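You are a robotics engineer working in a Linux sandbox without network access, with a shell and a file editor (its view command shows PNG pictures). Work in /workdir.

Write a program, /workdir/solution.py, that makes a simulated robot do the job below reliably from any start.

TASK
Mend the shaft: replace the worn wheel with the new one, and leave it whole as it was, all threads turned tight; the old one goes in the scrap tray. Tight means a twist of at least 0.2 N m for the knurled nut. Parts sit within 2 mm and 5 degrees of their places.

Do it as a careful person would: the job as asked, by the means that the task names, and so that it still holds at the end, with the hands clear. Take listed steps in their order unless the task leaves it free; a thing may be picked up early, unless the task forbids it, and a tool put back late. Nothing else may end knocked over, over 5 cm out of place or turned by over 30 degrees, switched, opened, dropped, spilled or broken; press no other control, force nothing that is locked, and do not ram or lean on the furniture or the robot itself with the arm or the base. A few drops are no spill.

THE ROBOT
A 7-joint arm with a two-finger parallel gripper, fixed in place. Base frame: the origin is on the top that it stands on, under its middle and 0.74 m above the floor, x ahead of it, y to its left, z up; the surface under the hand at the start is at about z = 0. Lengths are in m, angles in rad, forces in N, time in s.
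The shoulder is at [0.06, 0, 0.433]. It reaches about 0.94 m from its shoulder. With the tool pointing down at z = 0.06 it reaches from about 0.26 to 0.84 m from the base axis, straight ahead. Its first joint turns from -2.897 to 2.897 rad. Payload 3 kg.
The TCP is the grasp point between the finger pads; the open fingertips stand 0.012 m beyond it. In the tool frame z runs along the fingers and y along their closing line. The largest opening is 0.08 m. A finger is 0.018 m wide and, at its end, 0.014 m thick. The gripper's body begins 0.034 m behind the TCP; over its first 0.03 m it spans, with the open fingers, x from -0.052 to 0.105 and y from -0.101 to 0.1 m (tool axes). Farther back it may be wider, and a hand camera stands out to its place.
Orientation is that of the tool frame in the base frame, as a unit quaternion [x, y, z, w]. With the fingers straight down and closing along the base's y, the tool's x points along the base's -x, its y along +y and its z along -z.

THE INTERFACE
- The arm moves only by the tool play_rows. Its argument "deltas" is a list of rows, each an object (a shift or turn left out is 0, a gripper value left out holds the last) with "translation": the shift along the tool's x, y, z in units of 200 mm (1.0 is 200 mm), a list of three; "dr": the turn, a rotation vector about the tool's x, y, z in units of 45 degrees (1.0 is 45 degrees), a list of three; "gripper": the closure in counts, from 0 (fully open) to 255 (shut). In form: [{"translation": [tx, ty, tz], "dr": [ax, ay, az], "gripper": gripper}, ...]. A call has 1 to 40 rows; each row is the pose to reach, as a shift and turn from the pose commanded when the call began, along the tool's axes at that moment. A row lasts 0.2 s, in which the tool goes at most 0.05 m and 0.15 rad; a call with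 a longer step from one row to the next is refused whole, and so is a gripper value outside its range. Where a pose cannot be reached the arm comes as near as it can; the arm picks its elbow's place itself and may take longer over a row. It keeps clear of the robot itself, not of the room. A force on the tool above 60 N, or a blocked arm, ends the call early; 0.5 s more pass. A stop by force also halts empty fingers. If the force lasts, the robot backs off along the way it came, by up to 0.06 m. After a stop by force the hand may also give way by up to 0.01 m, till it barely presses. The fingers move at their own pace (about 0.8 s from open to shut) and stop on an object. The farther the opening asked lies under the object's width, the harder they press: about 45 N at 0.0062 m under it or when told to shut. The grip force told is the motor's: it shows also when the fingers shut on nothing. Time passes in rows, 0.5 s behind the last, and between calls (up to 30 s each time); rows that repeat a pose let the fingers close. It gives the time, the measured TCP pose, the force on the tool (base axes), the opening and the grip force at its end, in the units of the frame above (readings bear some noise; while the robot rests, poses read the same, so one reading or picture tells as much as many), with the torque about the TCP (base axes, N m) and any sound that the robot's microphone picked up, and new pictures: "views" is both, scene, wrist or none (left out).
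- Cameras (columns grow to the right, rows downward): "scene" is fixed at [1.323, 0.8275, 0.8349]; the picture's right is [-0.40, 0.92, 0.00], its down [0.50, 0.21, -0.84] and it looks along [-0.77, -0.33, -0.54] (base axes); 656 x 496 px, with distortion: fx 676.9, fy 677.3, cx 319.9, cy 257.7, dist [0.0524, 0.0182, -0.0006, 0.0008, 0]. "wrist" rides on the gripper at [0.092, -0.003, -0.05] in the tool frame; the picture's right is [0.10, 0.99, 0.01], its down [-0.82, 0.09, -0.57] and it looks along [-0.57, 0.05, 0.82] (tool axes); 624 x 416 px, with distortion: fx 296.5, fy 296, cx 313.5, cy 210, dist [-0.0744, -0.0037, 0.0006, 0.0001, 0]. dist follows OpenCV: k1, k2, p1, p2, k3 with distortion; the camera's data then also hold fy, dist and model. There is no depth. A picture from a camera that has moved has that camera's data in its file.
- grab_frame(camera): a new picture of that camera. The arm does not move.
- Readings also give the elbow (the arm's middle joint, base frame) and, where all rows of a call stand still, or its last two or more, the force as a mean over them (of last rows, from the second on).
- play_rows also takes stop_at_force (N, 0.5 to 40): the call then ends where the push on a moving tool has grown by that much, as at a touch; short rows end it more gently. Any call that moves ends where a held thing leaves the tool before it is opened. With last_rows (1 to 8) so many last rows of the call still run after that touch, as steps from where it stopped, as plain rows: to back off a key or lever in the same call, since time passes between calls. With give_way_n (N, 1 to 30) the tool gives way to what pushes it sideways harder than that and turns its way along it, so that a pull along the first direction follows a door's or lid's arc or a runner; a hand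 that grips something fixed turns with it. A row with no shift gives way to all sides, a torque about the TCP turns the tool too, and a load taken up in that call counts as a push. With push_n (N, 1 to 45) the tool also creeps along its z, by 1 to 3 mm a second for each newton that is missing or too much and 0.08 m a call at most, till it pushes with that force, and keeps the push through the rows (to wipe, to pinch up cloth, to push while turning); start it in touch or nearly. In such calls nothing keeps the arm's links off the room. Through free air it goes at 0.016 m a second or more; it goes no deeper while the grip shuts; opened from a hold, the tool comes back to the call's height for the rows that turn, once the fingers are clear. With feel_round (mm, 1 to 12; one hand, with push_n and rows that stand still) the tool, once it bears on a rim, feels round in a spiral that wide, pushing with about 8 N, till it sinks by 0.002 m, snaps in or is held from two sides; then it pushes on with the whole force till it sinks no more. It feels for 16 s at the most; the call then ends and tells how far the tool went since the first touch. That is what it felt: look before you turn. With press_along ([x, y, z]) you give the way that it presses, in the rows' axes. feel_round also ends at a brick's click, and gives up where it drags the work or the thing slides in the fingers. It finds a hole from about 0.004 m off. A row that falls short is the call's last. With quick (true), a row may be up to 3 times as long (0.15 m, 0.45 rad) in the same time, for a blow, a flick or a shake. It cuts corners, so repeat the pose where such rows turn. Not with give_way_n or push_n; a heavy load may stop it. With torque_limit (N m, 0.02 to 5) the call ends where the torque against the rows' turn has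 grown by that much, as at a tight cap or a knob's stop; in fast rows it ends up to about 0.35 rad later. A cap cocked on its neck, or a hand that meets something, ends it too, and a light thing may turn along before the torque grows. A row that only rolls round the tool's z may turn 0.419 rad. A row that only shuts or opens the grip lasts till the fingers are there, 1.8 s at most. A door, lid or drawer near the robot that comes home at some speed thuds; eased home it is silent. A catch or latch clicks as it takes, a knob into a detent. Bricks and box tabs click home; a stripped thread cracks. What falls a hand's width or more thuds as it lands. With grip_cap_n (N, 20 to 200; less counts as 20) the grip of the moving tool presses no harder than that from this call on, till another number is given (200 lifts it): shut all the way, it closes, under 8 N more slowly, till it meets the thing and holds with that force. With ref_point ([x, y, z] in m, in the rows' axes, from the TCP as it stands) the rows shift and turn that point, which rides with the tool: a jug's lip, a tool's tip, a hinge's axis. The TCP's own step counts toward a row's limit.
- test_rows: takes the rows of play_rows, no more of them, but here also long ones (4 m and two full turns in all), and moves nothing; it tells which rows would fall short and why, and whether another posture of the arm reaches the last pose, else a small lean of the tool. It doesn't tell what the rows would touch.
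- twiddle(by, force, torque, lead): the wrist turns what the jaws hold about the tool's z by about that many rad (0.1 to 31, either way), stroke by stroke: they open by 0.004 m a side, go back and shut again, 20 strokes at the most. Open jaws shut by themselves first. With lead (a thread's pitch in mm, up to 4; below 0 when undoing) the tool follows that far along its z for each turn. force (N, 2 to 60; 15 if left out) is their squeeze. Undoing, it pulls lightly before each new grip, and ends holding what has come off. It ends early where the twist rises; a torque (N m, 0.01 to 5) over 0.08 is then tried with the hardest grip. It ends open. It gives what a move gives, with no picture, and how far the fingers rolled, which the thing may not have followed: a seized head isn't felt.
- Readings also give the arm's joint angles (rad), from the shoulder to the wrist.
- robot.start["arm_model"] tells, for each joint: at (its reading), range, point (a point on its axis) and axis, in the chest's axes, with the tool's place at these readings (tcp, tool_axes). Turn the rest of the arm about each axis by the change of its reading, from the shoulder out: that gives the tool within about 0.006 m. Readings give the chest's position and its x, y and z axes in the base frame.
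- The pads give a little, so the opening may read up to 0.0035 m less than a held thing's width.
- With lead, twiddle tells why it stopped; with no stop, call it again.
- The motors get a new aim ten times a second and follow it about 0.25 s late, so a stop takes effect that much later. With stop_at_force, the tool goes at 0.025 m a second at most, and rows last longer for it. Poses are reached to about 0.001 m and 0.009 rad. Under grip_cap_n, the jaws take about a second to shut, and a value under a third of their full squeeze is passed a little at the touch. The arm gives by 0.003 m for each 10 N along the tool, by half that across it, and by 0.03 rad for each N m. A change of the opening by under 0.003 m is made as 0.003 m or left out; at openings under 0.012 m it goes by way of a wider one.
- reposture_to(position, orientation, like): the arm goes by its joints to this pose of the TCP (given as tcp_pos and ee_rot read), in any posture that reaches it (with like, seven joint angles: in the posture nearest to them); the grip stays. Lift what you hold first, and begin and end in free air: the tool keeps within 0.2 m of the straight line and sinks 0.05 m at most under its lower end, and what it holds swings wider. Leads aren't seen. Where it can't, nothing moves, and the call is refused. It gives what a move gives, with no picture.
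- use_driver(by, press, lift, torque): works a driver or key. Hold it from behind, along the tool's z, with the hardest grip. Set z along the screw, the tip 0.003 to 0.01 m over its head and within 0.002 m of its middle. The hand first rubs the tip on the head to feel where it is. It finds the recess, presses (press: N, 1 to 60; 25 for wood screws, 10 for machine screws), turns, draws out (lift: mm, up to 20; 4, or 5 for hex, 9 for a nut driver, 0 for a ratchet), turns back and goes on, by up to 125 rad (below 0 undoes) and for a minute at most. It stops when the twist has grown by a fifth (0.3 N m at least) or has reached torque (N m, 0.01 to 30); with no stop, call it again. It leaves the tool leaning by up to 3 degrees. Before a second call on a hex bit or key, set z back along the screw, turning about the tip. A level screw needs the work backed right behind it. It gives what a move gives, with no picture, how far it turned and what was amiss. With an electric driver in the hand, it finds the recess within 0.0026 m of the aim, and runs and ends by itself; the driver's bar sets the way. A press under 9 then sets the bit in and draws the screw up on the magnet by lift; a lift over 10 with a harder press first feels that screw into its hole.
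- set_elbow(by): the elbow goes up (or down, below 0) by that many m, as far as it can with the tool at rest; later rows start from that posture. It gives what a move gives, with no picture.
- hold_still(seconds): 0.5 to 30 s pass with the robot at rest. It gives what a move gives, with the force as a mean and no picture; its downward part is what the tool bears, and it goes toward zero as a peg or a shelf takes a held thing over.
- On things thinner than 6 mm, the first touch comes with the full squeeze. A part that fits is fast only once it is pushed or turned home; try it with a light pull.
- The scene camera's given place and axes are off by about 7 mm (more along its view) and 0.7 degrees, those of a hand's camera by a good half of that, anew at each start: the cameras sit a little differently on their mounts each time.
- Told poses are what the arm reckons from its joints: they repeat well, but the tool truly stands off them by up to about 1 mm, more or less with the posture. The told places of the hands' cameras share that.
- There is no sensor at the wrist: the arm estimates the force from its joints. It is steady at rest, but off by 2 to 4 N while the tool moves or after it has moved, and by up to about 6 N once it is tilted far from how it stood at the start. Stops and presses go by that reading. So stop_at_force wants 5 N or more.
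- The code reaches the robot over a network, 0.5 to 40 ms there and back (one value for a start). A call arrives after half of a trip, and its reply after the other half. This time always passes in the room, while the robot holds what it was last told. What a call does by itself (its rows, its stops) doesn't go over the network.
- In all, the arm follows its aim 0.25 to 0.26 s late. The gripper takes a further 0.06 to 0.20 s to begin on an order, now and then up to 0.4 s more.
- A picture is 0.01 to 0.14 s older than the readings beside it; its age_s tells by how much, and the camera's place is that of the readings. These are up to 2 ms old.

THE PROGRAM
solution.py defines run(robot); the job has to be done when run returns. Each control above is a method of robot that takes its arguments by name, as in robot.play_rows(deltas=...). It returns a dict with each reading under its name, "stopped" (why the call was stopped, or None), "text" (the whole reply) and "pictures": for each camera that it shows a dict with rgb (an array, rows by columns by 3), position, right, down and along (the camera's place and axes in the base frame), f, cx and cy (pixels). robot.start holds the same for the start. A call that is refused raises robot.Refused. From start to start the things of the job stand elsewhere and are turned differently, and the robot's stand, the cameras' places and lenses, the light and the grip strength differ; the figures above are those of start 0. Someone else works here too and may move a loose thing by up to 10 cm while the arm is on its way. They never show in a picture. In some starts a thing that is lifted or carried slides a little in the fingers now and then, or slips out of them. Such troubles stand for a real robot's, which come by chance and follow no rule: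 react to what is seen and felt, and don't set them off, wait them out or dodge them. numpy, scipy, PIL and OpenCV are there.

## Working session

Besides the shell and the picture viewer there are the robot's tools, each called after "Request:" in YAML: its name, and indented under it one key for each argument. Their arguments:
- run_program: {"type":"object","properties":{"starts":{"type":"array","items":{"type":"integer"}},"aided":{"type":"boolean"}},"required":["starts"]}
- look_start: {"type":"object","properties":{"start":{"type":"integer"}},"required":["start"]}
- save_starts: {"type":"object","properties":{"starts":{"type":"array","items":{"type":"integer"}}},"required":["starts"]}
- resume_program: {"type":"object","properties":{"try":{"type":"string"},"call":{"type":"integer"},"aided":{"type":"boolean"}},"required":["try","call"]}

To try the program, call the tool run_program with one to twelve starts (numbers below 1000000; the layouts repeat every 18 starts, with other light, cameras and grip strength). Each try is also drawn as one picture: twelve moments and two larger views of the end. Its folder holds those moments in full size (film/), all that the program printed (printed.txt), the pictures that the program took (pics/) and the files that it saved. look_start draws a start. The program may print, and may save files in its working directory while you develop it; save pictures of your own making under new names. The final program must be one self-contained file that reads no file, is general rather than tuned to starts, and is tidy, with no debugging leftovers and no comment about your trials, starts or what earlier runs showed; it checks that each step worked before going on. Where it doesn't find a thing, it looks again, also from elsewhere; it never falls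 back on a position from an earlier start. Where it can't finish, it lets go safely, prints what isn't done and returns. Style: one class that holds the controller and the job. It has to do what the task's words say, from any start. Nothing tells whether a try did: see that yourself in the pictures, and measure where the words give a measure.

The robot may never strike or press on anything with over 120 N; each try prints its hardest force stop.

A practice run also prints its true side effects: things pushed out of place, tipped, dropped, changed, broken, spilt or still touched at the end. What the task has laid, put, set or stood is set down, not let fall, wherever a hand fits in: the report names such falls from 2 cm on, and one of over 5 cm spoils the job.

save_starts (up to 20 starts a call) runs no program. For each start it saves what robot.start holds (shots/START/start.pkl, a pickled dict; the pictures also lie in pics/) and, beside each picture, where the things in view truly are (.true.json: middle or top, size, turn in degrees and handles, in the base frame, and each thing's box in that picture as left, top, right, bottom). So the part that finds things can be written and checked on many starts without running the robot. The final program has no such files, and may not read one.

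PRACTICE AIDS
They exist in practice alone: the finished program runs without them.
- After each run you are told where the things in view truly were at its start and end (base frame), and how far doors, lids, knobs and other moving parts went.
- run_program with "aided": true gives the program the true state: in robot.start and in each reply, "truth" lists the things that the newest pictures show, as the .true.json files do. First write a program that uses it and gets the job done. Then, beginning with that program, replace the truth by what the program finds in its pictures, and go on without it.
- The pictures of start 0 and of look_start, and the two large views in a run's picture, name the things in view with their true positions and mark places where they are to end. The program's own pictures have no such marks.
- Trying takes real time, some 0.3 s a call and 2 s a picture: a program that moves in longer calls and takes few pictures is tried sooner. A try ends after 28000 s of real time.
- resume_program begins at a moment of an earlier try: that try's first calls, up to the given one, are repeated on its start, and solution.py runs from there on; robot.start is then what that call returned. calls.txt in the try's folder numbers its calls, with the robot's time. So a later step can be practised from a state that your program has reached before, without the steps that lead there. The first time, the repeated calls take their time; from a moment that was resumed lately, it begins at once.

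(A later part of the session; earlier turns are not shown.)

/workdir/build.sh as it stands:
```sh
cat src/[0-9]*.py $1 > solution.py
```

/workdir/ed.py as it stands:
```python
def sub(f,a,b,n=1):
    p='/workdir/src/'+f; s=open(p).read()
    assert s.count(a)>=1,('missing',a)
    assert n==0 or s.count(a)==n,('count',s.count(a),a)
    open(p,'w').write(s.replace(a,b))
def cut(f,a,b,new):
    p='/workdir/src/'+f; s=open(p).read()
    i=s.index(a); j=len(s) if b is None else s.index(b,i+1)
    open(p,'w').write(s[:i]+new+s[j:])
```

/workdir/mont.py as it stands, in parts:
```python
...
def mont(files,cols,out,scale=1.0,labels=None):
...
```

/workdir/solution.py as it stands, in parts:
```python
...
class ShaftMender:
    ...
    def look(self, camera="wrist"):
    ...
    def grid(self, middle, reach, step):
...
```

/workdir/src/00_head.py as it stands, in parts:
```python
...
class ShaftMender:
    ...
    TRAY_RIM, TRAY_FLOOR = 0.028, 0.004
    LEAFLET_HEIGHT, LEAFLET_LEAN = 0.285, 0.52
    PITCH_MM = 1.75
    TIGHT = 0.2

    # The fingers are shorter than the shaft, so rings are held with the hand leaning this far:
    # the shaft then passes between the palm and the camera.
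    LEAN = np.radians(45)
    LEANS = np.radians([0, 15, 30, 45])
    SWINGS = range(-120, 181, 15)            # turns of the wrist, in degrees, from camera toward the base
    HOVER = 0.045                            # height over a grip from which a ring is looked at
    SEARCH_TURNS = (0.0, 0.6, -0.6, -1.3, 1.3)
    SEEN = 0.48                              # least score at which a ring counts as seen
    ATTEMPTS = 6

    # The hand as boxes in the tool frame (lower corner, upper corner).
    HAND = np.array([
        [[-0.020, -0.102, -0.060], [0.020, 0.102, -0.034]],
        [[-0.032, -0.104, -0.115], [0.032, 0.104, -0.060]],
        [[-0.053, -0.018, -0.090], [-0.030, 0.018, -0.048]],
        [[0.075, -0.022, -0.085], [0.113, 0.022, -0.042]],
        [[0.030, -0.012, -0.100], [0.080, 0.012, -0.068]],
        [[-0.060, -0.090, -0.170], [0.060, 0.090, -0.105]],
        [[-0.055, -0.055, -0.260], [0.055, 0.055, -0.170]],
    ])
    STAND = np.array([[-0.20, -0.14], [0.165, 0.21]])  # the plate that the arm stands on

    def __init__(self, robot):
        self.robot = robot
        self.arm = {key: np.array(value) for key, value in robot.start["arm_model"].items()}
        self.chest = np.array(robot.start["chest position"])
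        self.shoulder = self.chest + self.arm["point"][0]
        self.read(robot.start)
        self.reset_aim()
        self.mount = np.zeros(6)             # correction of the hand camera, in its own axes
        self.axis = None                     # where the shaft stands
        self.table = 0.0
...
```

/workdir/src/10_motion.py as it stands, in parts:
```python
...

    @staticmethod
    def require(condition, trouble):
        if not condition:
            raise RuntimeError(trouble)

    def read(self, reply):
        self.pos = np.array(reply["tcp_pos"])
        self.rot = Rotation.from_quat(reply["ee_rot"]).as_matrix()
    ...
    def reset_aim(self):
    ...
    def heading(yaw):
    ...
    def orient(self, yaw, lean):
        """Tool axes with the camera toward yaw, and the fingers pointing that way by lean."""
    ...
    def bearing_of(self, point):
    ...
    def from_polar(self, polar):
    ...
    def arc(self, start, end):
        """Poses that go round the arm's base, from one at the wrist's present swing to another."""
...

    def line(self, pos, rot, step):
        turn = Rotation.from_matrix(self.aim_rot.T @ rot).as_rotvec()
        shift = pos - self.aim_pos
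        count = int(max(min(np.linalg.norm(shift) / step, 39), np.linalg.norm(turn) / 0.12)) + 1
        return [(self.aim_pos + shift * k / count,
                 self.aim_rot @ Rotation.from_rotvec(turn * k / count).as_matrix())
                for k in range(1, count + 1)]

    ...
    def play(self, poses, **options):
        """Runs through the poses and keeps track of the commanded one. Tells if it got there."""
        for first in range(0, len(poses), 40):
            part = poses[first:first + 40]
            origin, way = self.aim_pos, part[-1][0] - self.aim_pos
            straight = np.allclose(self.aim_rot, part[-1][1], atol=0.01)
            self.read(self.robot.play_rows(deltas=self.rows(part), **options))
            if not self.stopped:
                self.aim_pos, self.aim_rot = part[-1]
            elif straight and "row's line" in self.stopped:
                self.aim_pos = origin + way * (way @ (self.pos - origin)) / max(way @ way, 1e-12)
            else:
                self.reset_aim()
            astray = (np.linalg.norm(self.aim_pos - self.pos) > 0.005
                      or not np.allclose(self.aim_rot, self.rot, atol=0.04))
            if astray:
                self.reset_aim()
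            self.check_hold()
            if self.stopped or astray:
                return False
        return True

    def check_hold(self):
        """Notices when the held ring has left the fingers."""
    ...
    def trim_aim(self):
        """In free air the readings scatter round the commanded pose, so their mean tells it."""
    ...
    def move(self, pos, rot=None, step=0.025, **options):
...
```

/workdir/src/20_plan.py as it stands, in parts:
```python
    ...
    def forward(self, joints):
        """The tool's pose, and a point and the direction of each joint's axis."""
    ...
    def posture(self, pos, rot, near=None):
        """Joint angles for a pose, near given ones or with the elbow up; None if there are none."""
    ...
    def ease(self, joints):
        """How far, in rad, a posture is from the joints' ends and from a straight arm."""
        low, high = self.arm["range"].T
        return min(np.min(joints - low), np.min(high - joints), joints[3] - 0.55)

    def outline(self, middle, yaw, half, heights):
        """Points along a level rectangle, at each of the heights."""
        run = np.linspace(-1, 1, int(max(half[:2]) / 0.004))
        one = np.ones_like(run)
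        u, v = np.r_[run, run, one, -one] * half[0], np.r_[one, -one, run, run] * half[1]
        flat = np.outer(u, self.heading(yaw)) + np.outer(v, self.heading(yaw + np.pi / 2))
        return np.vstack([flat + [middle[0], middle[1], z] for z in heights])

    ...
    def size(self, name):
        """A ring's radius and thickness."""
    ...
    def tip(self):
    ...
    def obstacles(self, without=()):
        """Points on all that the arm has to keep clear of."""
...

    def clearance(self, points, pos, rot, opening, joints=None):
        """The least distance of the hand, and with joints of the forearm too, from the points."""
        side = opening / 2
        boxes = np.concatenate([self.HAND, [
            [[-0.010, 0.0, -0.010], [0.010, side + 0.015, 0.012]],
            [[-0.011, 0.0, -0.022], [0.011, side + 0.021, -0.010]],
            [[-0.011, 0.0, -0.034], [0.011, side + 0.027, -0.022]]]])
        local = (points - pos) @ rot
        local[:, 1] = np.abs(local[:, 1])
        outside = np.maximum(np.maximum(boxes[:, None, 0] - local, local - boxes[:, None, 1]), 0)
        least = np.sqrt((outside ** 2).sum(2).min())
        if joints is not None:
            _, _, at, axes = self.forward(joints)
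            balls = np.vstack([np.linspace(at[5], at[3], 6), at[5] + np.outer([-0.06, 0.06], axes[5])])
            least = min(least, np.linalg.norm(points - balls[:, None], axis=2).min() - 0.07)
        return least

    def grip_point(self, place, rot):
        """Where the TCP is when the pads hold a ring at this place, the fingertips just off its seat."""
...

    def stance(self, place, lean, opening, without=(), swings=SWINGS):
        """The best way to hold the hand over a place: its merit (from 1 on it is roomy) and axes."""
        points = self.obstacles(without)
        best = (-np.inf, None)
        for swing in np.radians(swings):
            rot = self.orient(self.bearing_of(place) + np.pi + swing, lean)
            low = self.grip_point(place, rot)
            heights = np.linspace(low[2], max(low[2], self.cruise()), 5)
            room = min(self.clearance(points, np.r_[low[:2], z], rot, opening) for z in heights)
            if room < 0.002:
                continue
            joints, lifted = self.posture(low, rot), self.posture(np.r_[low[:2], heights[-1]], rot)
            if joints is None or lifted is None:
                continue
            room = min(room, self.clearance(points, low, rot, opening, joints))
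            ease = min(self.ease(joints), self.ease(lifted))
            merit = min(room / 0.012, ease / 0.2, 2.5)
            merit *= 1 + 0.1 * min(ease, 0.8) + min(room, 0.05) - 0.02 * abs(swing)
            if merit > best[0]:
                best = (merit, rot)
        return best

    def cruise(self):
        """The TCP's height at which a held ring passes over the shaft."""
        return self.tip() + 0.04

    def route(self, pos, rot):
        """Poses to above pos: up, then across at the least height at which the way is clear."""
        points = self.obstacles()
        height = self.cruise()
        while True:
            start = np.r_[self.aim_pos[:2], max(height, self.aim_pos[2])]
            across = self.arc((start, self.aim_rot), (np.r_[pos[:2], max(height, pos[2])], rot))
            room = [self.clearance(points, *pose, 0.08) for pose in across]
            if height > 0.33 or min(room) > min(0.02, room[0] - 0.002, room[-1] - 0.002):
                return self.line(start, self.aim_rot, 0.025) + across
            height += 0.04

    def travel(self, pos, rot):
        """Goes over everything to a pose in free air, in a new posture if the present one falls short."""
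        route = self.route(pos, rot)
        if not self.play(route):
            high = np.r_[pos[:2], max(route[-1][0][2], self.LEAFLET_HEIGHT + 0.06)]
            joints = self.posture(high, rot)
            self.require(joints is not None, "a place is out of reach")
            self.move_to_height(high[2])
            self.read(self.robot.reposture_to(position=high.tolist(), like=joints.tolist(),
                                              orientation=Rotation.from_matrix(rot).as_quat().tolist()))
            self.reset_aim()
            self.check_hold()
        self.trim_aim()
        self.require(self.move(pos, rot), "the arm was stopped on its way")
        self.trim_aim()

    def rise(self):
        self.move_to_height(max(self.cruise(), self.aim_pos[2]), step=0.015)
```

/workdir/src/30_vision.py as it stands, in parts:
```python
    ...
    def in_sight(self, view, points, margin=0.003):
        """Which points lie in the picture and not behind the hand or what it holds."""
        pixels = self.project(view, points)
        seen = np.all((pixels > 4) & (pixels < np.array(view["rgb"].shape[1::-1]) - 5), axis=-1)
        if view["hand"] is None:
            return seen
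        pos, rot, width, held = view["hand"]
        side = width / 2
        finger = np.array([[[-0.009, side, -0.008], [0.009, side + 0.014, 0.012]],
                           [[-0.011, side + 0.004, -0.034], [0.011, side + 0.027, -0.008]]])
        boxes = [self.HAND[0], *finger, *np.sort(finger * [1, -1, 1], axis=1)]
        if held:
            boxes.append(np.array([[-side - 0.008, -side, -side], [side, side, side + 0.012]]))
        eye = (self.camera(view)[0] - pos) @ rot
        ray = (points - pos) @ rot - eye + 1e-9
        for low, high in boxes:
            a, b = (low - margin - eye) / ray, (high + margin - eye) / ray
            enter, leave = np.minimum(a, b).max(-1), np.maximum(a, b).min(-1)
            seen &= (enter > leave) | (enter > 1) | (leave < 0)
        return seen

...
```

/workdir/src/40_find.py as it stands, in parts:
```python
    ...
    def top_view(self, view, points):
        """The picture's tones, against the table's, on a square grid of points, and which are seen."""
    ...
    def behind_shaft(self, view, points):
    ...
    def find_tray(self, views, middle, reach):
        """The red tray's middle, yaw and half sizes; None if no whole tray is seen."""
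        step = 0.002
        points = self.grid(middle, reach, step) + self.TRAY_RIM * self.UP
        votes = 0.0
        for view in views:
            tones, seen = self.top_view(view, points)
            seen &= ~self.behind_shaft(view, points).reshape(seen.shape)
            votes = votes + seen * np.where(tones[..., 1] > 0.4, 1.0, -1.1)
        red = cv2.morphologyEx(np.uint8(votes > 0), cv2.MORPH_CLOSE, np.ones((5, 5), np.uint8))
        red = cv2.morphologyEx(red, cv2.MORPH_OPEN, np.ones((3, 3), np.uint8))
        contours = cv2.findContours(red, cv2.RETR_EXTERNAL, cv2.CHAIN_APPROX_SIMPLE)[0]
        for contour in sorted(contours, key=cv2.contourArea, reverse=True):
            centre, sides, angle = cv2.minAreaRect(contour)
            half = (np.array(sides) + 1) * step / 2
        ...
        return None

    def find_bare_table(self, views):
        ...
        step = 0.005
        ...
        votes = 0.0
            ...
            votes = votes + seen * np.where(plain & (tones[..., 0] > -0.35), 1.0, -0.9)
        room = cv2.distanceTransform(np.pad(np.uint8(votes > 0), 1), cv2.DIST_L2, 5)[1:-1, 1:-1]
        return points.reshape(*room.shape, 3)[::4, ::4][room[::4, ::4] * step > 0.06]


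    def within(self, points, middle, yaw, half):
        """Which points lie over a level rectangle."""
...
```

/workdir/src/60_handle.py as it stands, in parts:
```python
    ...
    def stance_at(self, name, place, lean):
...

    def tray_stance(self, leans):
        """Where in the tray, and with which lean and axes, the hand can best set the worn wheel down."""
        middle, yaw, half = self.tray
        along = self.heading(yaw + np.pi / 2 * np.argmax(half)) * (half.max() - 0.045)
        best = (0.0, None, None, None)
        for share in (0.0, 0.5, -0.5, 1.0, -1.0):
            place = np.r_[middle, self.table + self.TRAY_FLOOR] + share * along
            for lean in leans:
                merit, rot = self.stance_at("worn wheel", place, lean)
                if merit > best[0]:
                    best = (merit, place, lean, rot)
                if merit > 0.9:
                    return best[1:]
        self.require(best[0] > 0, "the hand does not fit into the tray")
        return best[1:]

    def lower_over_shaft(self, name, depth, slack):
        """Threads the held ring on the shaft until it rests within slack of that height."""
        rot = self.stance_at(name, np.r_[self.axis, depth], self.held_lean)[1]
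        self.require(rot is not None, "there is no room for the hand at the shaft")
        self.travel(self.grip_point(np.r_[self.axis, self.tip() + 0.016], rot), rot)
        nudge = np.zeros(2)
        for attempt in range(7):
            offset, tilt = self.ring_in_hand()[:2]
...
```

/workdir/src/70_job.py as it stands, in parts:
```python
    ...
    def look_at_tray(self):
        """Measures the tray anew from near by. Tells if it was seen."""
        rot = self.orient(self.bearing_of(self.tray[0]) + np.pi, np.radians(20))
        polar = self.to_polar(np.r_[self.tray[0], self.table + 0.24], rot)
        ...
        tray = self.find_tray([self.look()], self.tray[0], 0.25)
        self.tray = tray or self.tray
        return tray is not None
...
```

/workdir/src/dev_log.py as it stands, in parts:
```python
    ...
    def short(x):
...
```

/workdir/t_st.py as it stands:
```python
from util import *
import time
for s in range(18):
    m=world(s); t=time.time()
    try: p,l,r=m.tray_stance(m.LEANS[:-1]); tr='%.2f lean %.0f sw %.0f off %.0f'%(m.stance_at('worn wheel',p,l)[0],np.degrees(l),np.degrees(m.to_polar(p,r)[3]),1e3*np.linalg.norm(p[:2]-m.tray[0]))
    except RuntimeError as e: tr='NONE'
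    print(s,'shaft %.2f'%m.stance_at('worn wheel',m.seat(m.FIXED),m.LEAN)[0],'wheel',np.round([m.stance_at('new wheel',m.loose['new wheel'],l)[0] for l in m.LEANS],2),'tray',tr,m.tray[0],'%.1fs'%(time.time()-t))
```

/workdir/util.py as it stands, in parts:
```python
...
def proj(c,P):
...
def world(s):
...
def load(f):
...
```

View /workdir/v/a.png

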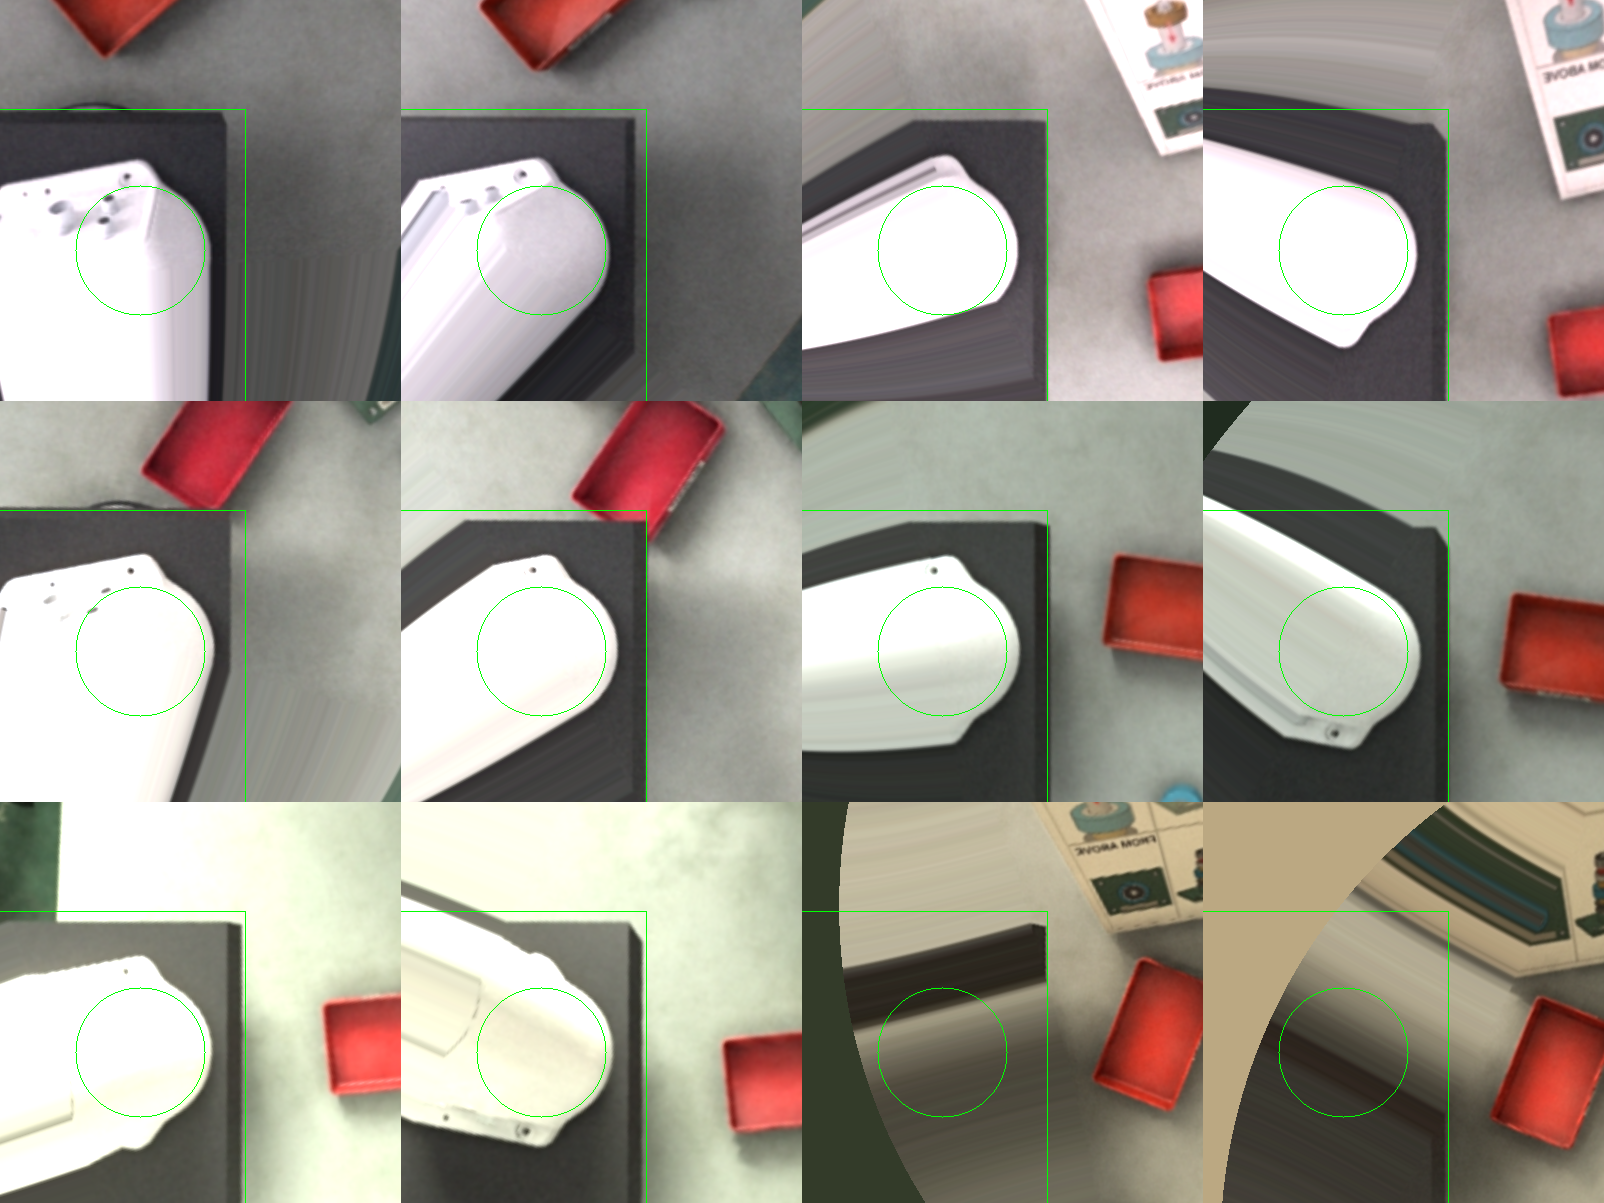

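```bash
cd /workdir && python - <<'E'
from ed import *
sub('00_head.py','[[-0.20, -0.14], [0.165, 0.21]]','[[-0.19, -0.13], [0.15, 0.20]]')
E
sh build.sh; cat > t_st2.py <<'E'
from util import *
import sys
for s in map(int,sys.argv[1:]):
    m=world(s); mid,yaw,half=m.tray; m.tray=(mid,yaw,half+.002); half=half+.002
    along=m.heading(yaw)*(half.max()-.045); out=[]
    O=m.obstacles(); tr=m.outline(*m.tray,m.table+np.array([.015,.03]))
    t=m.tray; m.tray=None; rest=m.obstacles(); m.tray=t
    for sh in (0,.5,-.5,1,-1):
      place=np.r_[mid,m.table+.004]+sh*along
      for le in (-15,0,15,25,35):
        for sw in range(-120,181,10):
            rot=m.orient(m.bearing_of(place)+np.pi+np.radians(sw),np.radians(le)); p=m.grip_point(place,rot)
            a=m.clearance(tr,p,rot,.06)
            if a<.002: continue
            b=min(m.clearance(rest,p+[0,0,z],rot,.06) for z in (0,.04,.08,.12,.16))
            if b<.002: continue
            j=m.posture(p,rot)
            if j is None: continue
            _,_,at,ax=m.forward(j); balls=np.vstack([np.linspace(at[5],at[3],6),at[5]+np.outer([-.06,.06],ax[5])])
            c=np.linalg.norm(rest-balls[:,None],axis=2).min()-.07
            j2=m.posture(p+[0,0,.15],rot)
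            out.append((min(a/.012,b/.015,c/.012+.5,m.ease(j)/.2),sh,le,sw,a*1e3,b*1e3,c*1e3,m.ease(j),-9 if j2 is None else m.ease(j2)))
    print(s,'r %.3f'%np.linalg.norm(mid-m.shoulder[:2]),'rel yaw %.0f'%((np.degrees(yaw-m.bearing_of(mid))+90)%180-90))
    for o in sorted(out,reverse=True)[:4]: print('   m %.2f share %.1f lean %d swing %d tray %.0f rest %.0f arm %.0f ease %.2f %.2f'%o)
E
python t_st2.py 2 5 7 8 9 11 12 14 15 17
```

```text
2 r 0.267 rel yaw 53
   m 1.40 share 0.0 lean 15 swing -10 tray 17 rest 38 arm 100 ease 0.28 0.08
   m 1.38 share 0.0 lean 15 swing -20 tray 17 rest 39 arm 94 ease 0.28 0.08
   m 1.35 share 0.0 lean 15 swing -30 tray 17 rest 44 arm 88 ease 0.27 0.07
   m 1.32 share 0.0 lean 15 swing -40 tray 17 rest 52 arm 80 ease 0.26 0.06
5 r 0.215 rel yaw 16
   m 1.00 share -0.5 lean 15 swing -50 tray 13 rest 17 arm 43 ease 0.20 -9.00
   m 1.00 share -0.5 lean -15 swing 130 tray 13 rest 31 arm 42 ease 0.20 -9.00
   m 0.94 share -0.5 lean 25 swing -70 tray 11 rest 14 arm 43 ease 0.24 0.03
   m 0.94 share -0.5 lean 15 swing -60 tray 12 rest 18 arm 35 ease 0.19 -9.00
7 r 0.853 rel yaw -85
8 r 0.219 rel yaw 17
   m 0.83 share 0.0 lean 15 swing -30 tray 11 rest 18 arm 42 ease 0.17 -9.00
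   m 0.76 share 0.5 lean 25 swing 70 tray 9 rest 17 arm 10 ease 0.16 -9.00
   m 0.73 share 0.0 lean 25 swing 80 tray 12 rest 11 arm 12 ease 0.17 -9.00
   m 0.72 share 0.0 lean 15 swing -20 tray 9 rest 17 arm 50 ease 0.17 -9.00
9 r 0.249 rel yaw -8
   m 1.16 share 0.0 lean 15 swing 50 tray 16 rest 33 arm 54 ease 0.23 0.01
   m 1.10 share 0.0 lean 15 swing 60 tray 17 rest 41 arm 46 ease 0.22 0.01
   m 1.08 share 0.0 lean 25 swing 80 tray 13 rest 38 arm 40 ease 0.24 0.05
   m 1.07 share -0.5 lean 25 swing 70 tray 13 rest 41 arm 36 ease 0.23 0.01
11 r 0.206 rel yaw 15
   m 0.90 share -0.5 lean 15 swing -40 tray 11 rest 29 arm 41 ease 0.18 -9.00
   m 0.89 share -0.5 lean -15 swing 140 tray 11 rest 29 arm 41 ease 0.18 -9.00
   m 0.89 share -0.5 lean -15 swing 130 tray 12 rest 23 arm 33 ease 0.18 -9.00
   m 0.89 share -0.5 lean 15 swing -50 tray 12 rest 23 arm 33 ease 0.18 -9.00
12 r 0.199 rel yaw -67
   m 1.01 share 0.5 lean 25 swing 0 tray 13 rest 17 arm 67 ease 0.20 -9.00
   m 1.00 share 0.5 lean 25 swing 10 tray 12 rest 15 arm 66 ease 0.20 -9.00
   m 0.97 share 0.5 lean 25 swing -10 tray 12 rest 15 arm 66 ease 0.20 -9.00
   m 0.85 share 0.0 lean 25 swing 10 tray 13 rest 13 arm 73 ease 0.22 -9.00
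14 r 0.215 rel yaw 40
   m 1.03 share -0.5 lean 25 swing -60 tray 12 rest 16 arm 51 ease 0.24 0.03
   m 0.94 share -0.5 lean -15 swing 160 tray 11 rest 33 arm 61 ease 0.20 -9.00
   m 0.93 share -0.5 lean -15 swing 130 tray 11 rest 18 arm 37 ease 0.19 -9.00
   m 0.93 share -0.5 lean 15 swing -50 tray 11 rest 18 arm 37 ease 0.19 -9.00
15 r 0.243 rel yaw -7
   m 1.07 share 0.0 lean 25 swing 70 tray 13 rest 24 arm 49 ease 0.25 0.05
   m 1.07 share 0.0 lean 15 swing 50 tray 13 rest 38 arm 48 ease 0.21 -9.00
   m 1.04 share 0.5 lean 25 swing 60 tray 13 rest 28 arm 42 ease 0.23 0.01
   m 1.01 share 0.0 lean 15 swing 60 tray 17 rest 30 arm 40 ease 0.20 -9.00
17 r 0.207 rel yaw 37
   m 1.06 share 0.0 lean 25 swing -40 tray 13 rest 17 arm 50 ease 0.22 -9.00
   m 1.05 share -0.5 lean 25 swing -60 tray 13 rest 26 arm 44 ease 0.23 0.01
   m 1.01 share -0.5 lean 25 swing -70 tray 12 rest 22 arm 31 ease 0.21 -9.00
   m 0.97 share 0.0 lean 25 swing -20 tray 12 rest 27 arm 71 ease 0.23 0.02
```

```bash
cd /workdir && cat > t_st3.py <<'E'
from util import *
m=world(7); b=m.bearing_of(m.tray[0]); print(m.tray,m.table,m.axis,m.loose)
tr=m.outline(*m.tray,m.table+np.array([.015,.03]))
for sw,le in [(180,15),(180,20),(180,25),(180,30),(180,35),(180,40),(180,45),(160,35),(0,-20)]:
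    out=[]
    for r in np.arange(.80,.88,.01):
        p,rot=m.from_polar([b,r,m.table+.004,np.radians(sw),np.radians(le)]); g=m.grip_point(p,rot)
        j=m.posture(g,rot); out.append('%.2f:%s/%.0f'%(r,'-' if j is None else '%.2f'%j[3],1e3*m.clearance(tr,g,rot,.06)))
    print(sw,le,' '.join(out))
E
python t_st3.py; cut -c1-250 runs/007_start7/printed.txt | head -30
```

```text
(array([0.663, 0.603]), np.float64(-0.6981317007977318), array([0.0915, 0.0545])) -0.003 [0.599 0.494] {'new wheel': array([ 0.677,  0.388, -0.003])}
180 15 0.80:0.91/0 0.81:0.76/0 0.82:-/3 0.83:-/12 0.84:-/17 0.85:-/17 0.86:-/17 0.87:-/17
180 20 0.80:1.02/0 0.81:0.91/0 0.82:0.77/2 0.83:-/11 0.84:-/15 0.85:-/15 0.86:-/15 0.87:-/15
180 25 0.80:1.09/0 0.81:1.00/0 0.82:0.90/0 0.83:0.75/9 0.84:-/13 0.85:-/13 0.86:-/13 0.87:-/12
180 30 0.80:1.14/0 0.81:1.06/0 0.82:0.97/0 0.83:0.86/7 0.84:0.68/10 0.85:-/10 0.86:-/9 0.87:-/6
180 35 0.80:1.17/0 0.81:1.09/0 0.82:1.01/0 0.83:0.90/5 0.84:0.76/7 0.85:-/7 0.86:-/5 0.87:-/0
180 40 0.80:1.18/0 0.81:1.11/0 0.82:1.02/0 0.83:0.92/3 0.84:0.79/4 0.85:0.56/4 0.86:-/1 0.87:-/0
180 45 0.80:1.17/0 0.81:1.09/0 0.82:1.01/0 0.83:0.91/0 0.84:0.79/1 0.85:-/1 0.86:-/0 0.87:-/0
160 35 0.80:1.15/0 0.81:1.07/0 0.82:0.98/0 0.83:0.87/0 0.84:0.71/2 0.85:-/4 0.86:-/0 0.87:-/1
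0 -20 0.80:1.02/0 0.81:0.91/0 0.82:0.77/2 0.83:-/11 0.84:-/15 0.85:-/15 0.86:-/15 0.87:-/13
survey err [-0.  -0.1 -0.4] [-5. -1. -2.] j [ 0.88  0.17 -0.4   1.91  0.06  1.52 -0.05] 
survey err [0.3 0.5 0.2] [ 1.  5. -2.] j [ 0.91  0.55 -0.38  1.36  0.16  1.7  -0.1 ] 
survey err [ 0.1 -0.1 -0.4] [ 1.  0. -3.] j [ 1.06  0.53 -0.27  1.38  0.11  1.69 -0.08] 
survey err [-0.1  0.   0.1] [ 4.  0. -0.] j [ 1.17  0.16 -0.2   1.91  0.02  1.52 -0.02] 
Traceback (most recent call last):
  File "solution.py", line 345, in run
    t=T['scrap tray']; m.tray=(np.array(t['centre'][:2]),np.radians(t['yaw']),np.array(t['size'][:2])/2)
      ~^^^^^^^^^^^^^^
KeyError: 'scrap tray'
```

```bash
cd /workdir && python - <<'E'
from ed import *
cut('20_plan.py','    def stance(',None,'''    def cruise(self):
        """The TCP's height at which a held ring passes over the shaft."""
        return self.tip() + 0.04

    def way_out(self, pos, rot, height):
        """Two waypoints up from a pose: straight up at first, then outward if the base is too near."""
        low = np.r_[pos[:2], max(pos[2], self.table + 0.02 + self.HOVER)]
        high = np.r_[pos[:2], max(pos[2], height)]
        out = self.heading(self.bearing_of(pos))
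        while (high - self.shoulder) @ out < 0.4 and self.ease(self.posture(high, rot)) < 0.15:
            high = high + 0.02 * out
        return low, high

    def stance(self, place, lean, opening, without=(), swings=SWINGS):
        """The best way to hold the hand over a place: its merit (from 1 on it is roomy) and axes."""
        points = self.obstacles(without)
        points = points[np.linalg.norm((points - place)[:, :2], axis=1) < 0.4]
        best = (0.0, None)
        for swing in np.radians(swings):
            rot = self.orient(self.bearing_of(place) + np.pi + swing, lean)
            grip = self.grip_point(place, rot)
            if self.clearance(points, grip, rot, opening) < 0.002:
                continue
            joints = self.posture(grip, rot)
            ease = self.ease(joints)
            if ease <= 0:
                continue
            way = np.linspace(*self.way_out(grip, rot, self.cruise()), 5)
            room = min(self.clearance(points, grip, rot, opening, joints),
                       *(self.clearance(points, pos, rot, opening) for pos in way))
            merit = min(room / 0.012, ease / 0.2, 2.5)
            merit *= 1 + 0.1 * min(ease, 0.8) + min(room, 0.05) - 0.02 * abs(swing)
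            if merit > best[0] and room > 0.002 and self.ease(self.posture(way[-1], rot)) > 0.05:
                best = (merit, rot)
        return best

    def route(self, pos, rot):
        """Poses to above pos: up, then across at the least height at which the way is clear."""
        points = self.obstacles()
        height = self.cruise()
        while True:
            start, end = self.way_out(self.aim_pos, self.aim_rot, height), self.way_out(pos, rot, height)
            across = self.arc((start[1], self.aim_rot), (end[1], rot))
            room = [self.clearance(points, *pose, 0.08) for pose in across]
            if height > 0.33 or min(room) > min(0.02, room[0] - 0.002, room[-1] - 0.002):
                return (self.straight([self.aim_pos, *start], self.aim_rot) + across
                        + self.straight(end[::-1], rot))
            height += 0.04

    def travel(self, pos, rot):
        """Goes over everything to a pose in free air, from a new posture if the present one falls short."""
        if not self.play(self.route(pos, rot)):
            self.reposture(pos, rot)
            self.require(self.play(self.route(pos, rot)), "the arm does not get to a place")
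        self.trim_aim()
        if np.linalg.norm(pos - self.aim_pos) > 0.002:
            self.require(self.move(pos, rot), "the arm was stopped on its way")
            self.trim_aim()

    def reposture(self, pos, rot):
        """High over everything, brings the arm into its usual posture for a pose."""
        height = self.LEAFLET_HEIGHT + 0.08
        high = self.way_out(pos, rot, height)[1]
        joints = self.posture(high, rot)
        self.require(joints is not None, "a place is out of reach")
        self.rise(height)
        self.read(self.robot.reposture_to(position=high.tolist(), like=joints.tolist(),
                                          orientation=Rotation.from_matrix(rot).as_quat().tolist()))
        self.reset_aim()
        self.check_hold()

    def rise(self, height=0.0):
        way = self.way_out(self.aim_pos, self.aim_rot, max(height, self.cruise()))
        self.play(self.straight([self.aim_pos, *way], self.aim_rot))
''')
cut('20_plan.py','        low, high = self.arm["range"].T\n        return min(np','    def outline','''        if joints is None:
            return -1.0
        low, high = self.arm["range"].T
        return min(np.min(joints - low), np.min(high - joints), joints[3] - 0.6)

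''')
sub('20_plan.py','.min() - 0.07)','.min() - 0.065)')
sub('10_motion.py','''    def line(self''','''    @staticmethod
    def straight(corners, rot):
        """Poses with the same axes along straight lines through the corners."""
        return [(pos, rot) for a, b in zip(corners, corners[1:])
                for pos in np.linspace(a, b, int(np.ceil(np.linalg.norm(b - a) / 0.02)) + 1)[1:]]

    def line(self''')
sub('10_motion.py','straight = np.allclose','unturned = np.allclose')
sub('10_motion.py','elif straight and','elif unturned and')
sub('00_head.py','[0, 15, 30, 45]','[0, 15, 25, 35, 45]')
cut('60_handle.py','        along = self.heading(yaw + np.pi / 2 * np.argmax','            for lean in leans','''        play = np.maximum(half - self.size("worn wheel")[0] - 0.016, 0)
        shifts = np.mgrid[-1:1:5j, -1:1:3j].reshape(2, -1).T[:, np.argsort(-half)] * play
        best = (0.0, None, None, None)
        for u, v in sorted(shifts, key=np.linalg.norm):
            place = (np.r_[middle, self.table + self.TRAY_FLOOR]
                     + u * self.heading(yaw) + v * self.heading(yaw + np.pi / 2))
''')
cut('40_find.py','        step = 0.002\n','        red = cv2.morphologyEx(np.uint8','''        step = 0.002
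        points = self.grid(middle, reach, step)
        votes = 0.0
        for view in views:
            rim, seen = self.top_view(view, points + self.TRAY_RIM * self.UP)
            foot, foot_seen = self.top_view(view, points + self.TRAY_FLOOR * self.UP)
            seen &= ~self.behind_shaft(view, points + self.TRAY_RIM * self.UP).reshape(seen.shape)
            foot_seen &= ~self.behind_shaft(view, points).reshape(seen.shape)
            votes = votes + seen * np.where((rim[..., 1] > 0.4) & ((foot[..., 1] > 0.25) | ~foot_seen), 1.0, -1.1)
''')
cut('70_job.py','        rot = self.orient(self.bearing_of(self.tray[0])','        self.tray = tray or','''        distance = np.clip(np.linalg.norm(self.tray[0] - self.shoulder[:2]) + 0.03, 0.32, 0.66)
        views = []
        for aside in (-0.04, 0.04):
            self.travel(*self.from_polar([self.bearing_of(self.tray[0]) + aside / distance, distance,
                                          self.table + 0.22, 0.0, np.interp(distance, [0.35, 0.66], [0.7, 0.15])]))
            views.append(self.look())
        tray = self.find_tray(views, self.tray[0], 0.25)
''')
sub('40_find.py','''        room = cv2.distanceTransform(np.pad(np.uint8(votes > 0), 1)''','''        stand = self.within(points, self.STAND.mean(0), 0.0, np.ptp(self.STAND, axis=0) / 2)
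        free = (votes > 0) & ~stand.reshape(votes.shape)
        room = cv2.distanceTransform(np.pad(np.uint8(free), 1)''')
E
sh build.sh src/dev_log.py; python t_st.py; cat > t_tray.py <<'E'
from util import *
from solution import ShaftMender
S=pickle.load(open('v/store.pkl','rb'))
for s,(m,V,_) in S.items():
    W=world(s); m.table=W.table; tr=m.find_tray(V[1:5],m.axis,.5)
    print(s,None if tr is None else (((tr[0]-W.tray[0])*1e3).round().tolist(),((np.sort(tr[2])-np.sort(W.tray[2]))*1e3).round().tolist()),end='; ')
E
python t_tray.py
```

```text
0 shaft 2.81 wheel [2.68 2.6  2.56 2.4  1.93] tray 1.96 lean 0 sw 45 off 0 [0.331 0.576] 0.6s
1 shaft 2.83 wheel [2.65 2.65 2.64 2.43 2.02] tray 1.92 lean 0 sw 60 off 0 [0.671 0.358] 0.5s
2 shaft 2.83 wheel [1.41 0.   0.   0.   0.  ] tray 1.44 lean 15 sw -15 off 0 [ 0.04  -0.266] 0.7s
3 shaft 2.83 wheel [2.36 2.78 2.78 2.79 2.77] tray 1.03 lean 0 sw 45 off 0 [0.342 0.096] 0.6s
4 shaft 2.83 wheel [2.45 2.71 2.71 2.66 2.47] tray 2.00 lean 0 sw -0 off 0 [0.442 0.468] 0.5s
5 shaft 2.83 wheel [2.12 2.7  2.73 2.76 2.77] tray 0.80 lean 15 sw -45 off 24 [ 0.127 -0.204] 1.8s
6 shaft 2.83 wheel [2.68 2.71 2.69 2.47 1.84] tray 1.92 lean 0 sw 90 off 0 [0.616 0.382] 0.5s
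7 shaft 2.64 wheel [2.53 1.67 2.29 2.3  1.84] tray NONE [0.663 0.603] 1.9s
8 shaft 2.81 wheel [1.25 2.22 2.75 2.78 2.82] tray 0.45 lean 35 sw 90 off 15 [ 0.276 -0.036] 3.7s
9 shaft 2.83 wheel [2.24 2.74 2.77 2.79 2.79] tray 1.12 lean 15 sw 60 off 0 [0.309 0.007] 1.2s
10 shaft 2.83 wheel [0.85 0.65 0.59 0.2  0.  ] tray 1.92 lean 0 sw 60 off 0 [0.696 0.298] 0.3s
11 shaft 2.83 wheel [1.62 2.65 2.77 2.8  2.81] tray 0.79 lean 15 sw -75 off 25 [ 0.252 -0.075] 3.1s
12 shaft 2.83 wheel [0.89 1.87 2.37 2.68 2.77] tray 1.09 lean 25 sw 15 off 0 [ 0.259 -0.003] 0.7s
13 shaft 2.81 wheel [1.34 2.02 1.95 1.86 1.49] tray 1.84 lean 0 sw 75 off 0 [0.647 0.468] 0.6s
14 shaft 2.83 wheel [0.46 1.2  1.27 1.59 2.  ] tray 0.92 lean 25 sw -60 off 11 [ 0.167 -0.187] 0.9s
15 shaft 2.83 wheel [2.08 2.69 2.7  2.75 2.75] tray 1.03 lean 15 sw 60 off 0 [ 0.204 -0.196] 0.8s
16 shaft 2.83 wheel [2.73 2.73 2.71 2.69 2.61] tray 1.94 lean 0 sw 60 off 0 [0.296 0.622] 0.6s
17 shaft 2.83 wheel [1.17 0.6  0.58 1.03 0.  ] tray 1.05 lean 25 sw -45 off 0 [ 0.255 -0.069] 0.8s
0 ([-1.0, -1.0], [2.0, 1.0]); 1 ([1.0, -1.0], [2.0, 2.0]); 2 ([0.0, 2.0], [2.0, 2.0]); 3 ([4.0, -0.0], [1.0, 1.0]); 4 ([-1.0, 2.0], [3.0, 3.0]); 5 ([4.0, -2.0], [2.0, 1.0]); 6 ([-1.0, -3.0], [4.0, 2.0]); 7 ([1.0, -2.0], [2.0, 4.0]); 8 ([5.0, 1.0], [1.0, 0.0]); 9 ([1.0, 1.0], [2.0, 0.0]); 10 ([-5.0, -2.0], [2.0, 1.0]); 12 ([2.0, 2.0], [1.0, -2.0]); 
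```

```bash
cd /workdir && cat > t_st3.py <<'E'
from util import *
m=world(7); b=m.bearing_of(m.tray[0]); O=m.obstacles()
for sw,le in [(180,25),(180,35),(165,35),(195,35),(150,35),(210,35),(135,35),(150,25),(135,25)]:
    for r in (.835,):
        p,rot=m.from_polar([b,r,m.table+.004,np.radians(sw),np.radians(le)]); g=m.grip_point(p,rot)
        for off in (-.05,0,.05):
            q=g+off*m.heading(b+np.pi/2); j=m.posture(q,rot)
            print(sw,le,off,None if j is None else j.round(2),[round(1e3*m.clearance(O,q+[0,0,z],rot,.064)) for z in (0,.05,.1,.15)],None if j is None else round(1e3*m.clearance(O,q,rot,.064,j)))
print(m.bearing_of(m.axis)-b, np.linalg.norm(m.axis-m.shoulder[:2]))
E
python t_st3.py
```

```text
180 25 -0.05 [ 0.71  1.64  0.03  0.57  0.01  0.5  -3.23] [0, 0, 21, 64] -2
180 25 0 [ 0.79  1.6  -0.    0.65  0.    0.46 -3.14] [0, 5, 23, 65] 0
180 25 0.05 [ 0.86  1.64 -0.03  0.57 -0.01  0.5  -3.05] [0, 8, 45, 68] -4
180 35 -0.05 [ 0.7   1.56  0.06  0.81  0.01  0.16 -3.26] [0, 0, 12, 52] 0
180 35 0 [ 0.79  1.55  0.    0.84  0.    0.15 -3.14] [0, 0, 14, 53] 0
180 35 0.05 [ 0.88  1.56 -0.06  0.81 -0.01  0.16 -3.02] [0, 0, 33, 66] 0
165 35 -0.05 [ 0.82  1.56 -0.19  0.8  -0.04  0.19 -2.75] [0, 0, 13, 52] 0
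165 35 0 [ 0.91  1.56 -0.24  0.82 -0.06  0.2  -2.64] [0, 0, 25, 57] 0
165 35 0.05 [ 0.99  1.58 -0.28  0.78 -0.07  0.24 -2.53] [0, 0, 20, 59] 0
195 35 -0.05 [ 0.53  1.6   0.37  0.78 -0.13  0.25 -3.65] [0, 0, 17, 53] 0
195 35 0 [ 0.66  1.56  0.24  0.82  0.06  0.21 -3.65] [0, 0, 16, 54] 0
195 35 0.05 [ 0.75  1.57  0.19  0.8   0.04  0.19 -3.53] [0, 0, 37, 66] 0
150 35 -0.05 [ 0.9   1.6  -0.36  0.73 -0.12  0.34 -2.3 ] [0, 0, 13, 52] -2
150 35 0 [ 0.97  1.6  -0.38  0.73 -0.14  0.37 -2.21] [0, 0, 19, 61] 0
150 35 0.05 [ 1.03  1.63 -0.39  0.65 -0.16  0.44 -2.14] [0, 1, 10, 54] 0
210 35 -0.05 None [0, 0, 21, 60] None
210 35 0 None [0, 0, 14, 53] None
210 35 0.05 None [0, 0, 34, 65] None
135 35 -0.05 None [0, 0, 23, 57] None
135 35 0 None [0, 0, 6, 54] None
135 35 0.05 None [0, 1, 20, 46] None
150 25 -0.05 None [0, 5, 22, 64] None
150 25 0 None [0, 0, 27, 64] None
150 25 0.05 None [0, 1, 16, 62] None
135 25 -0.05 None [0, 4, 31, 68] None
135 25 0 None [0, 0, 13, 56] None
135 25 0.05 None [0, 10, 21, 60] None
-0.04352541821061284 0.7310603326675575
```

View /workdir/shots/7/pics/000_scene.png

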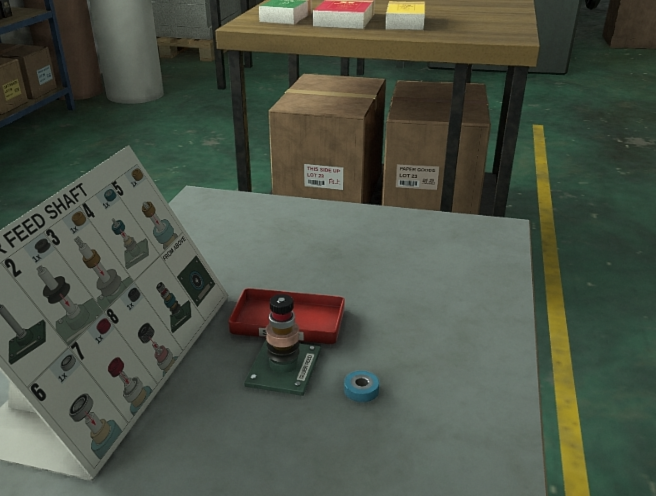

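```bash
cd /workdir && cat > t_hand.py <<'E'
from util import *
import itertools
ims=[];lab=[]
for s in range(18):
    m=world(s); c=start(s)['pictures']['scene']; im=np.ascontiguousarray(c['rgb'][:,:,::-1])
    u=proj(c,m.pos+[0,0,.12])[0]; top=proj(c,m.pos+[0,0,.2])[0]
    if not(0<top[0]<im.shape[1] and 0<top[1]<im.shape[0]): continue
    k=c['f']/np.linalg.norm(c['position']-m.pos-[0,0,.1])*.19
    A=np.array([[250/k,0,250-250/k*u[0]],[0,250/k,250-250/k*u[1]]]); im=cv2.warpAffine(im,A,(500,500),flags=cv2.INTER_CUBIC)
    for lo,hi in m.HAND[[1,2,5]]:
        C=np.array(list(itertools.product(*zip(lo,hi)))); U=proj(c,C@m.rot.T+m.pos)@A[:,:2].T+A[:,2]
        for a in range(8):
            for bit in (1,2,4):
                if not a&bit: cv2.line(im,tuple(U[a].astype(int)),tuple(U[a|bit].astype(int)),(0,255,0),1)
    for v,col in (([.1,0,-.14],(0,0,255)),([0,.12,-.14],(255,0,0))):
        U=proj(c,np.array([[0,0,-.14],v])@m.rot.T+m.pos)@A[:,:2].T+A[:,2]; cv2.arrowedLine(im,tuple(U[0].astype(int)),tuple(U[1].astype(int)),col,1)
    ims.append(im); lab.append(s)
print(lab); mont(ims[:6],3,'v/a.png',labels=lab)
E
python t_hand.py
```

```text
[0, 10]
```

View /workdir/v/a.png

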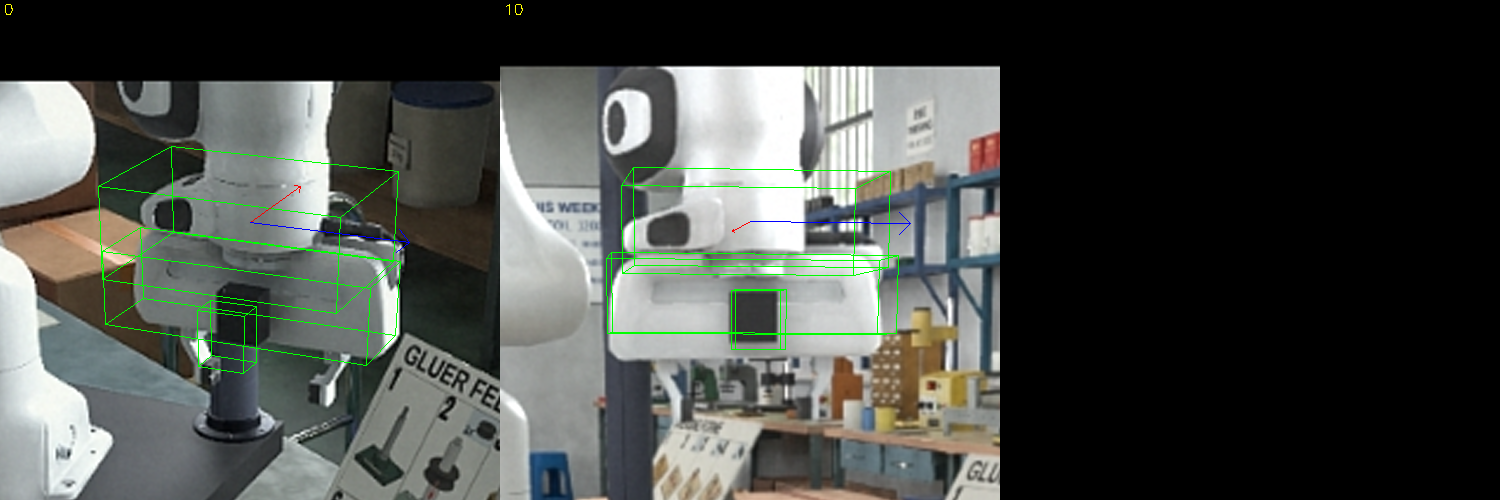

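```bash
cd /workdir && python - <<'E'
from ed import *
cut('00_head.py','    HAND = np.array([','    STAND','''    HAND = np.array([
        [[-0.020, -0.102, -0.060], [0.020, 0.102, -0.034]],      # palm
        [[-0.027, -0.104, -0.112], [0.027, 0.104, -0.060]],
        [[-0.032, -0.050, -0.115], [0.032, 0.050, -0.060]],
        [[-0.053, -0.018, -0.090], [-0.030, 0.018, -0.048]],     # block at its back
        [[0.075, -0.022, -0.085], [0.113, 0.022, -0.042]],       # camera and bracket
        [[0.030, -0.012, -0.100], [0.080, 0.012, -0.068]],
        [[-0.047, -0.047, -0.170], [0.047, 0.047, -0.112]],      # wrist, its nose and its plug
        [[-0.055, -0.055, -0.260], [0.055, 0.055, -0.160]],
        [[-0.040, -0.092, -0.160], [0.040, 0.000, -0.112]],
        [[-0.015, 0.000, -0.145], [0.015, 0.110, -0.112]],
    ])
''')
cut('20_plan.py','        side = opening / 2','        outside = ','''        boxes = np.concatenate([self.HAND, self.fingers(opening)])
        local = (points - pos) @ rot
''')
sub('20_plan.py','''    def clearance(self''','''    @staticmethod
    def fingers(opening):
        """Both fingers as boxes in the tool frame."""
        side = opening / 2
        finger = np.array([[[-0.010, side, -0.010], [0.010, side + 0.015, 0.012]],
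                           [[-0.011, side + 0.002, -0.022], [0.011, side + 0.021, -0.010]],
                           [[-0.011, side + 0.004, -0.034], [0.011, side + 0.027, -0.022]]])
        return np.concatenate([finger, np.sort(finger * [1, -1, 1], axis=1)])

    def clearance(self''')
cut('30_vision.py','        side = width / 2','        if held:','''        side = width / 2
        boxes = [self.HAND[0], *self.fingers(width)]
''')
sub('20_plan.py','''            balls = np.vstack([np.linspace(at[5], at[3], 6), at[5] + np.outer([-0.06, 0.06], axes[5])])
            least = min(least, np.linalg.norm(points - balls[:, None], axis=2).min() - 0.065)''','''            balls = np.vstack([np.linspace(at[5], at[3], 6), at[5] + np.outer([-0.07, 0.07], axes[5]),
                               (at[5] + at[6]) / 2])
            least = min(least, np.linalg.norm(points - balls[:, None], axis=2).min() - 0.062)''')
cut('60_handle.py','    def tray_stance','    def lower_over','''    def tray_stance(self, leans):
        """Where in the tray, and with which lean and axes, the hand can best set the worn wheel down.

        Only where the hand cannot get down to the floor is the place a little above it.
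        """
        middle, yaw, half = self.tray
        play = np.maximum(half - self.size("worn wheel")[0] - 0.013, 0)
        shifts = np.mgrid[-1:1:9j, -1:1:3j].reshape(2, -1).T[:, np.argsort(-half)] * play
        best = (0.0, None, None, None)
        for height in self.table + self.TRAY_FLOOR + np.array([0.0, 0.015, 0.035]):
            for u, v in sorted(shifts, key=np.linalg.norm):
                place = np.r_[middle, height] + u * self.heading(yaw) + v * self.heading(yaw + np.pi / 2)
                for lean in leans:
                    merit, rot = self.stance_at("worn wheel", place, lean)
                    if merit > best[0]:
                        best = (merit, place, lean, rot)
                    if merit > 0.9:
                        return best[1:]
            if best[0] > 0.2:
                return best[1:]
        raise RuntimeError("the hand does not reach into the tray")

''')
E
sh build.sh src/dev_log.py; python t_st.py | cut -c1-150 | sed -n '3p;6p;8p;9p;11p;12p;18p'; python -c "
from util import *
m=world(0); _,_,at,ax=m.forward(m.joints); print((at-m.pos)@m.rot)"
```

```text
2 shaft 2.83 wheel [1.41 0.   0.   0.   0.  ] tray 1.44 lean 15 sw -15 off 0 [ 0.04  -0.266] 0.8s
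5 shaft 2.83 wheel [2.12 2.7  2.73 2.76 2.77] tray 1.09 lean 25 sw -60 off 13 [ 0.127 -0.204] 0.9s
7 shaft 2.64 wheel [2.54 2.54 2.29 2.3  1.84] tray 0.86 lean 25 sw 180 off 55 [0.663 0.603] 19.4s
8 shaft 2.81 wheel [1.26 2.22 2.75 2.78 2.82] tray 0.78 lean 15 sw -60 off 20 [ 0.276 -0.036] 7.7s
10 shaft 2.83 wheel [0.85 0.65 0.71 0.2  0.  ] tray 1.92 lean 0 sw 60 off 0 [0.696 0.298] 0.5s
11 shaft 2.83 wheel [1.62 2.65 2.77 2.8  2.81] tray 1.08 lean 25 sw -60 off 12 [ 0.252 -0.075] 1.8s
17 shaft 2.83 wheel [1.17 0.6  0.58 1.03 0.  ] tray 1.05 lean 25 sw -45 off 0 [ 0.255 -0.069] 1.0s
[[ 0.2024 -0.3823 -0.0777]
 [ 0.2024 -0.3823 -0.0777]
 [ 0.2394 -0.4481 -0.3846]
 [ 0.2019 -0.3772 -0.4043]
 [ 0.0414 -0.0776 -0.2075]
 [ 0.0414 -0.0776 -0.2075]
 [-0.0004 -0.0001 -0.1006]]
```

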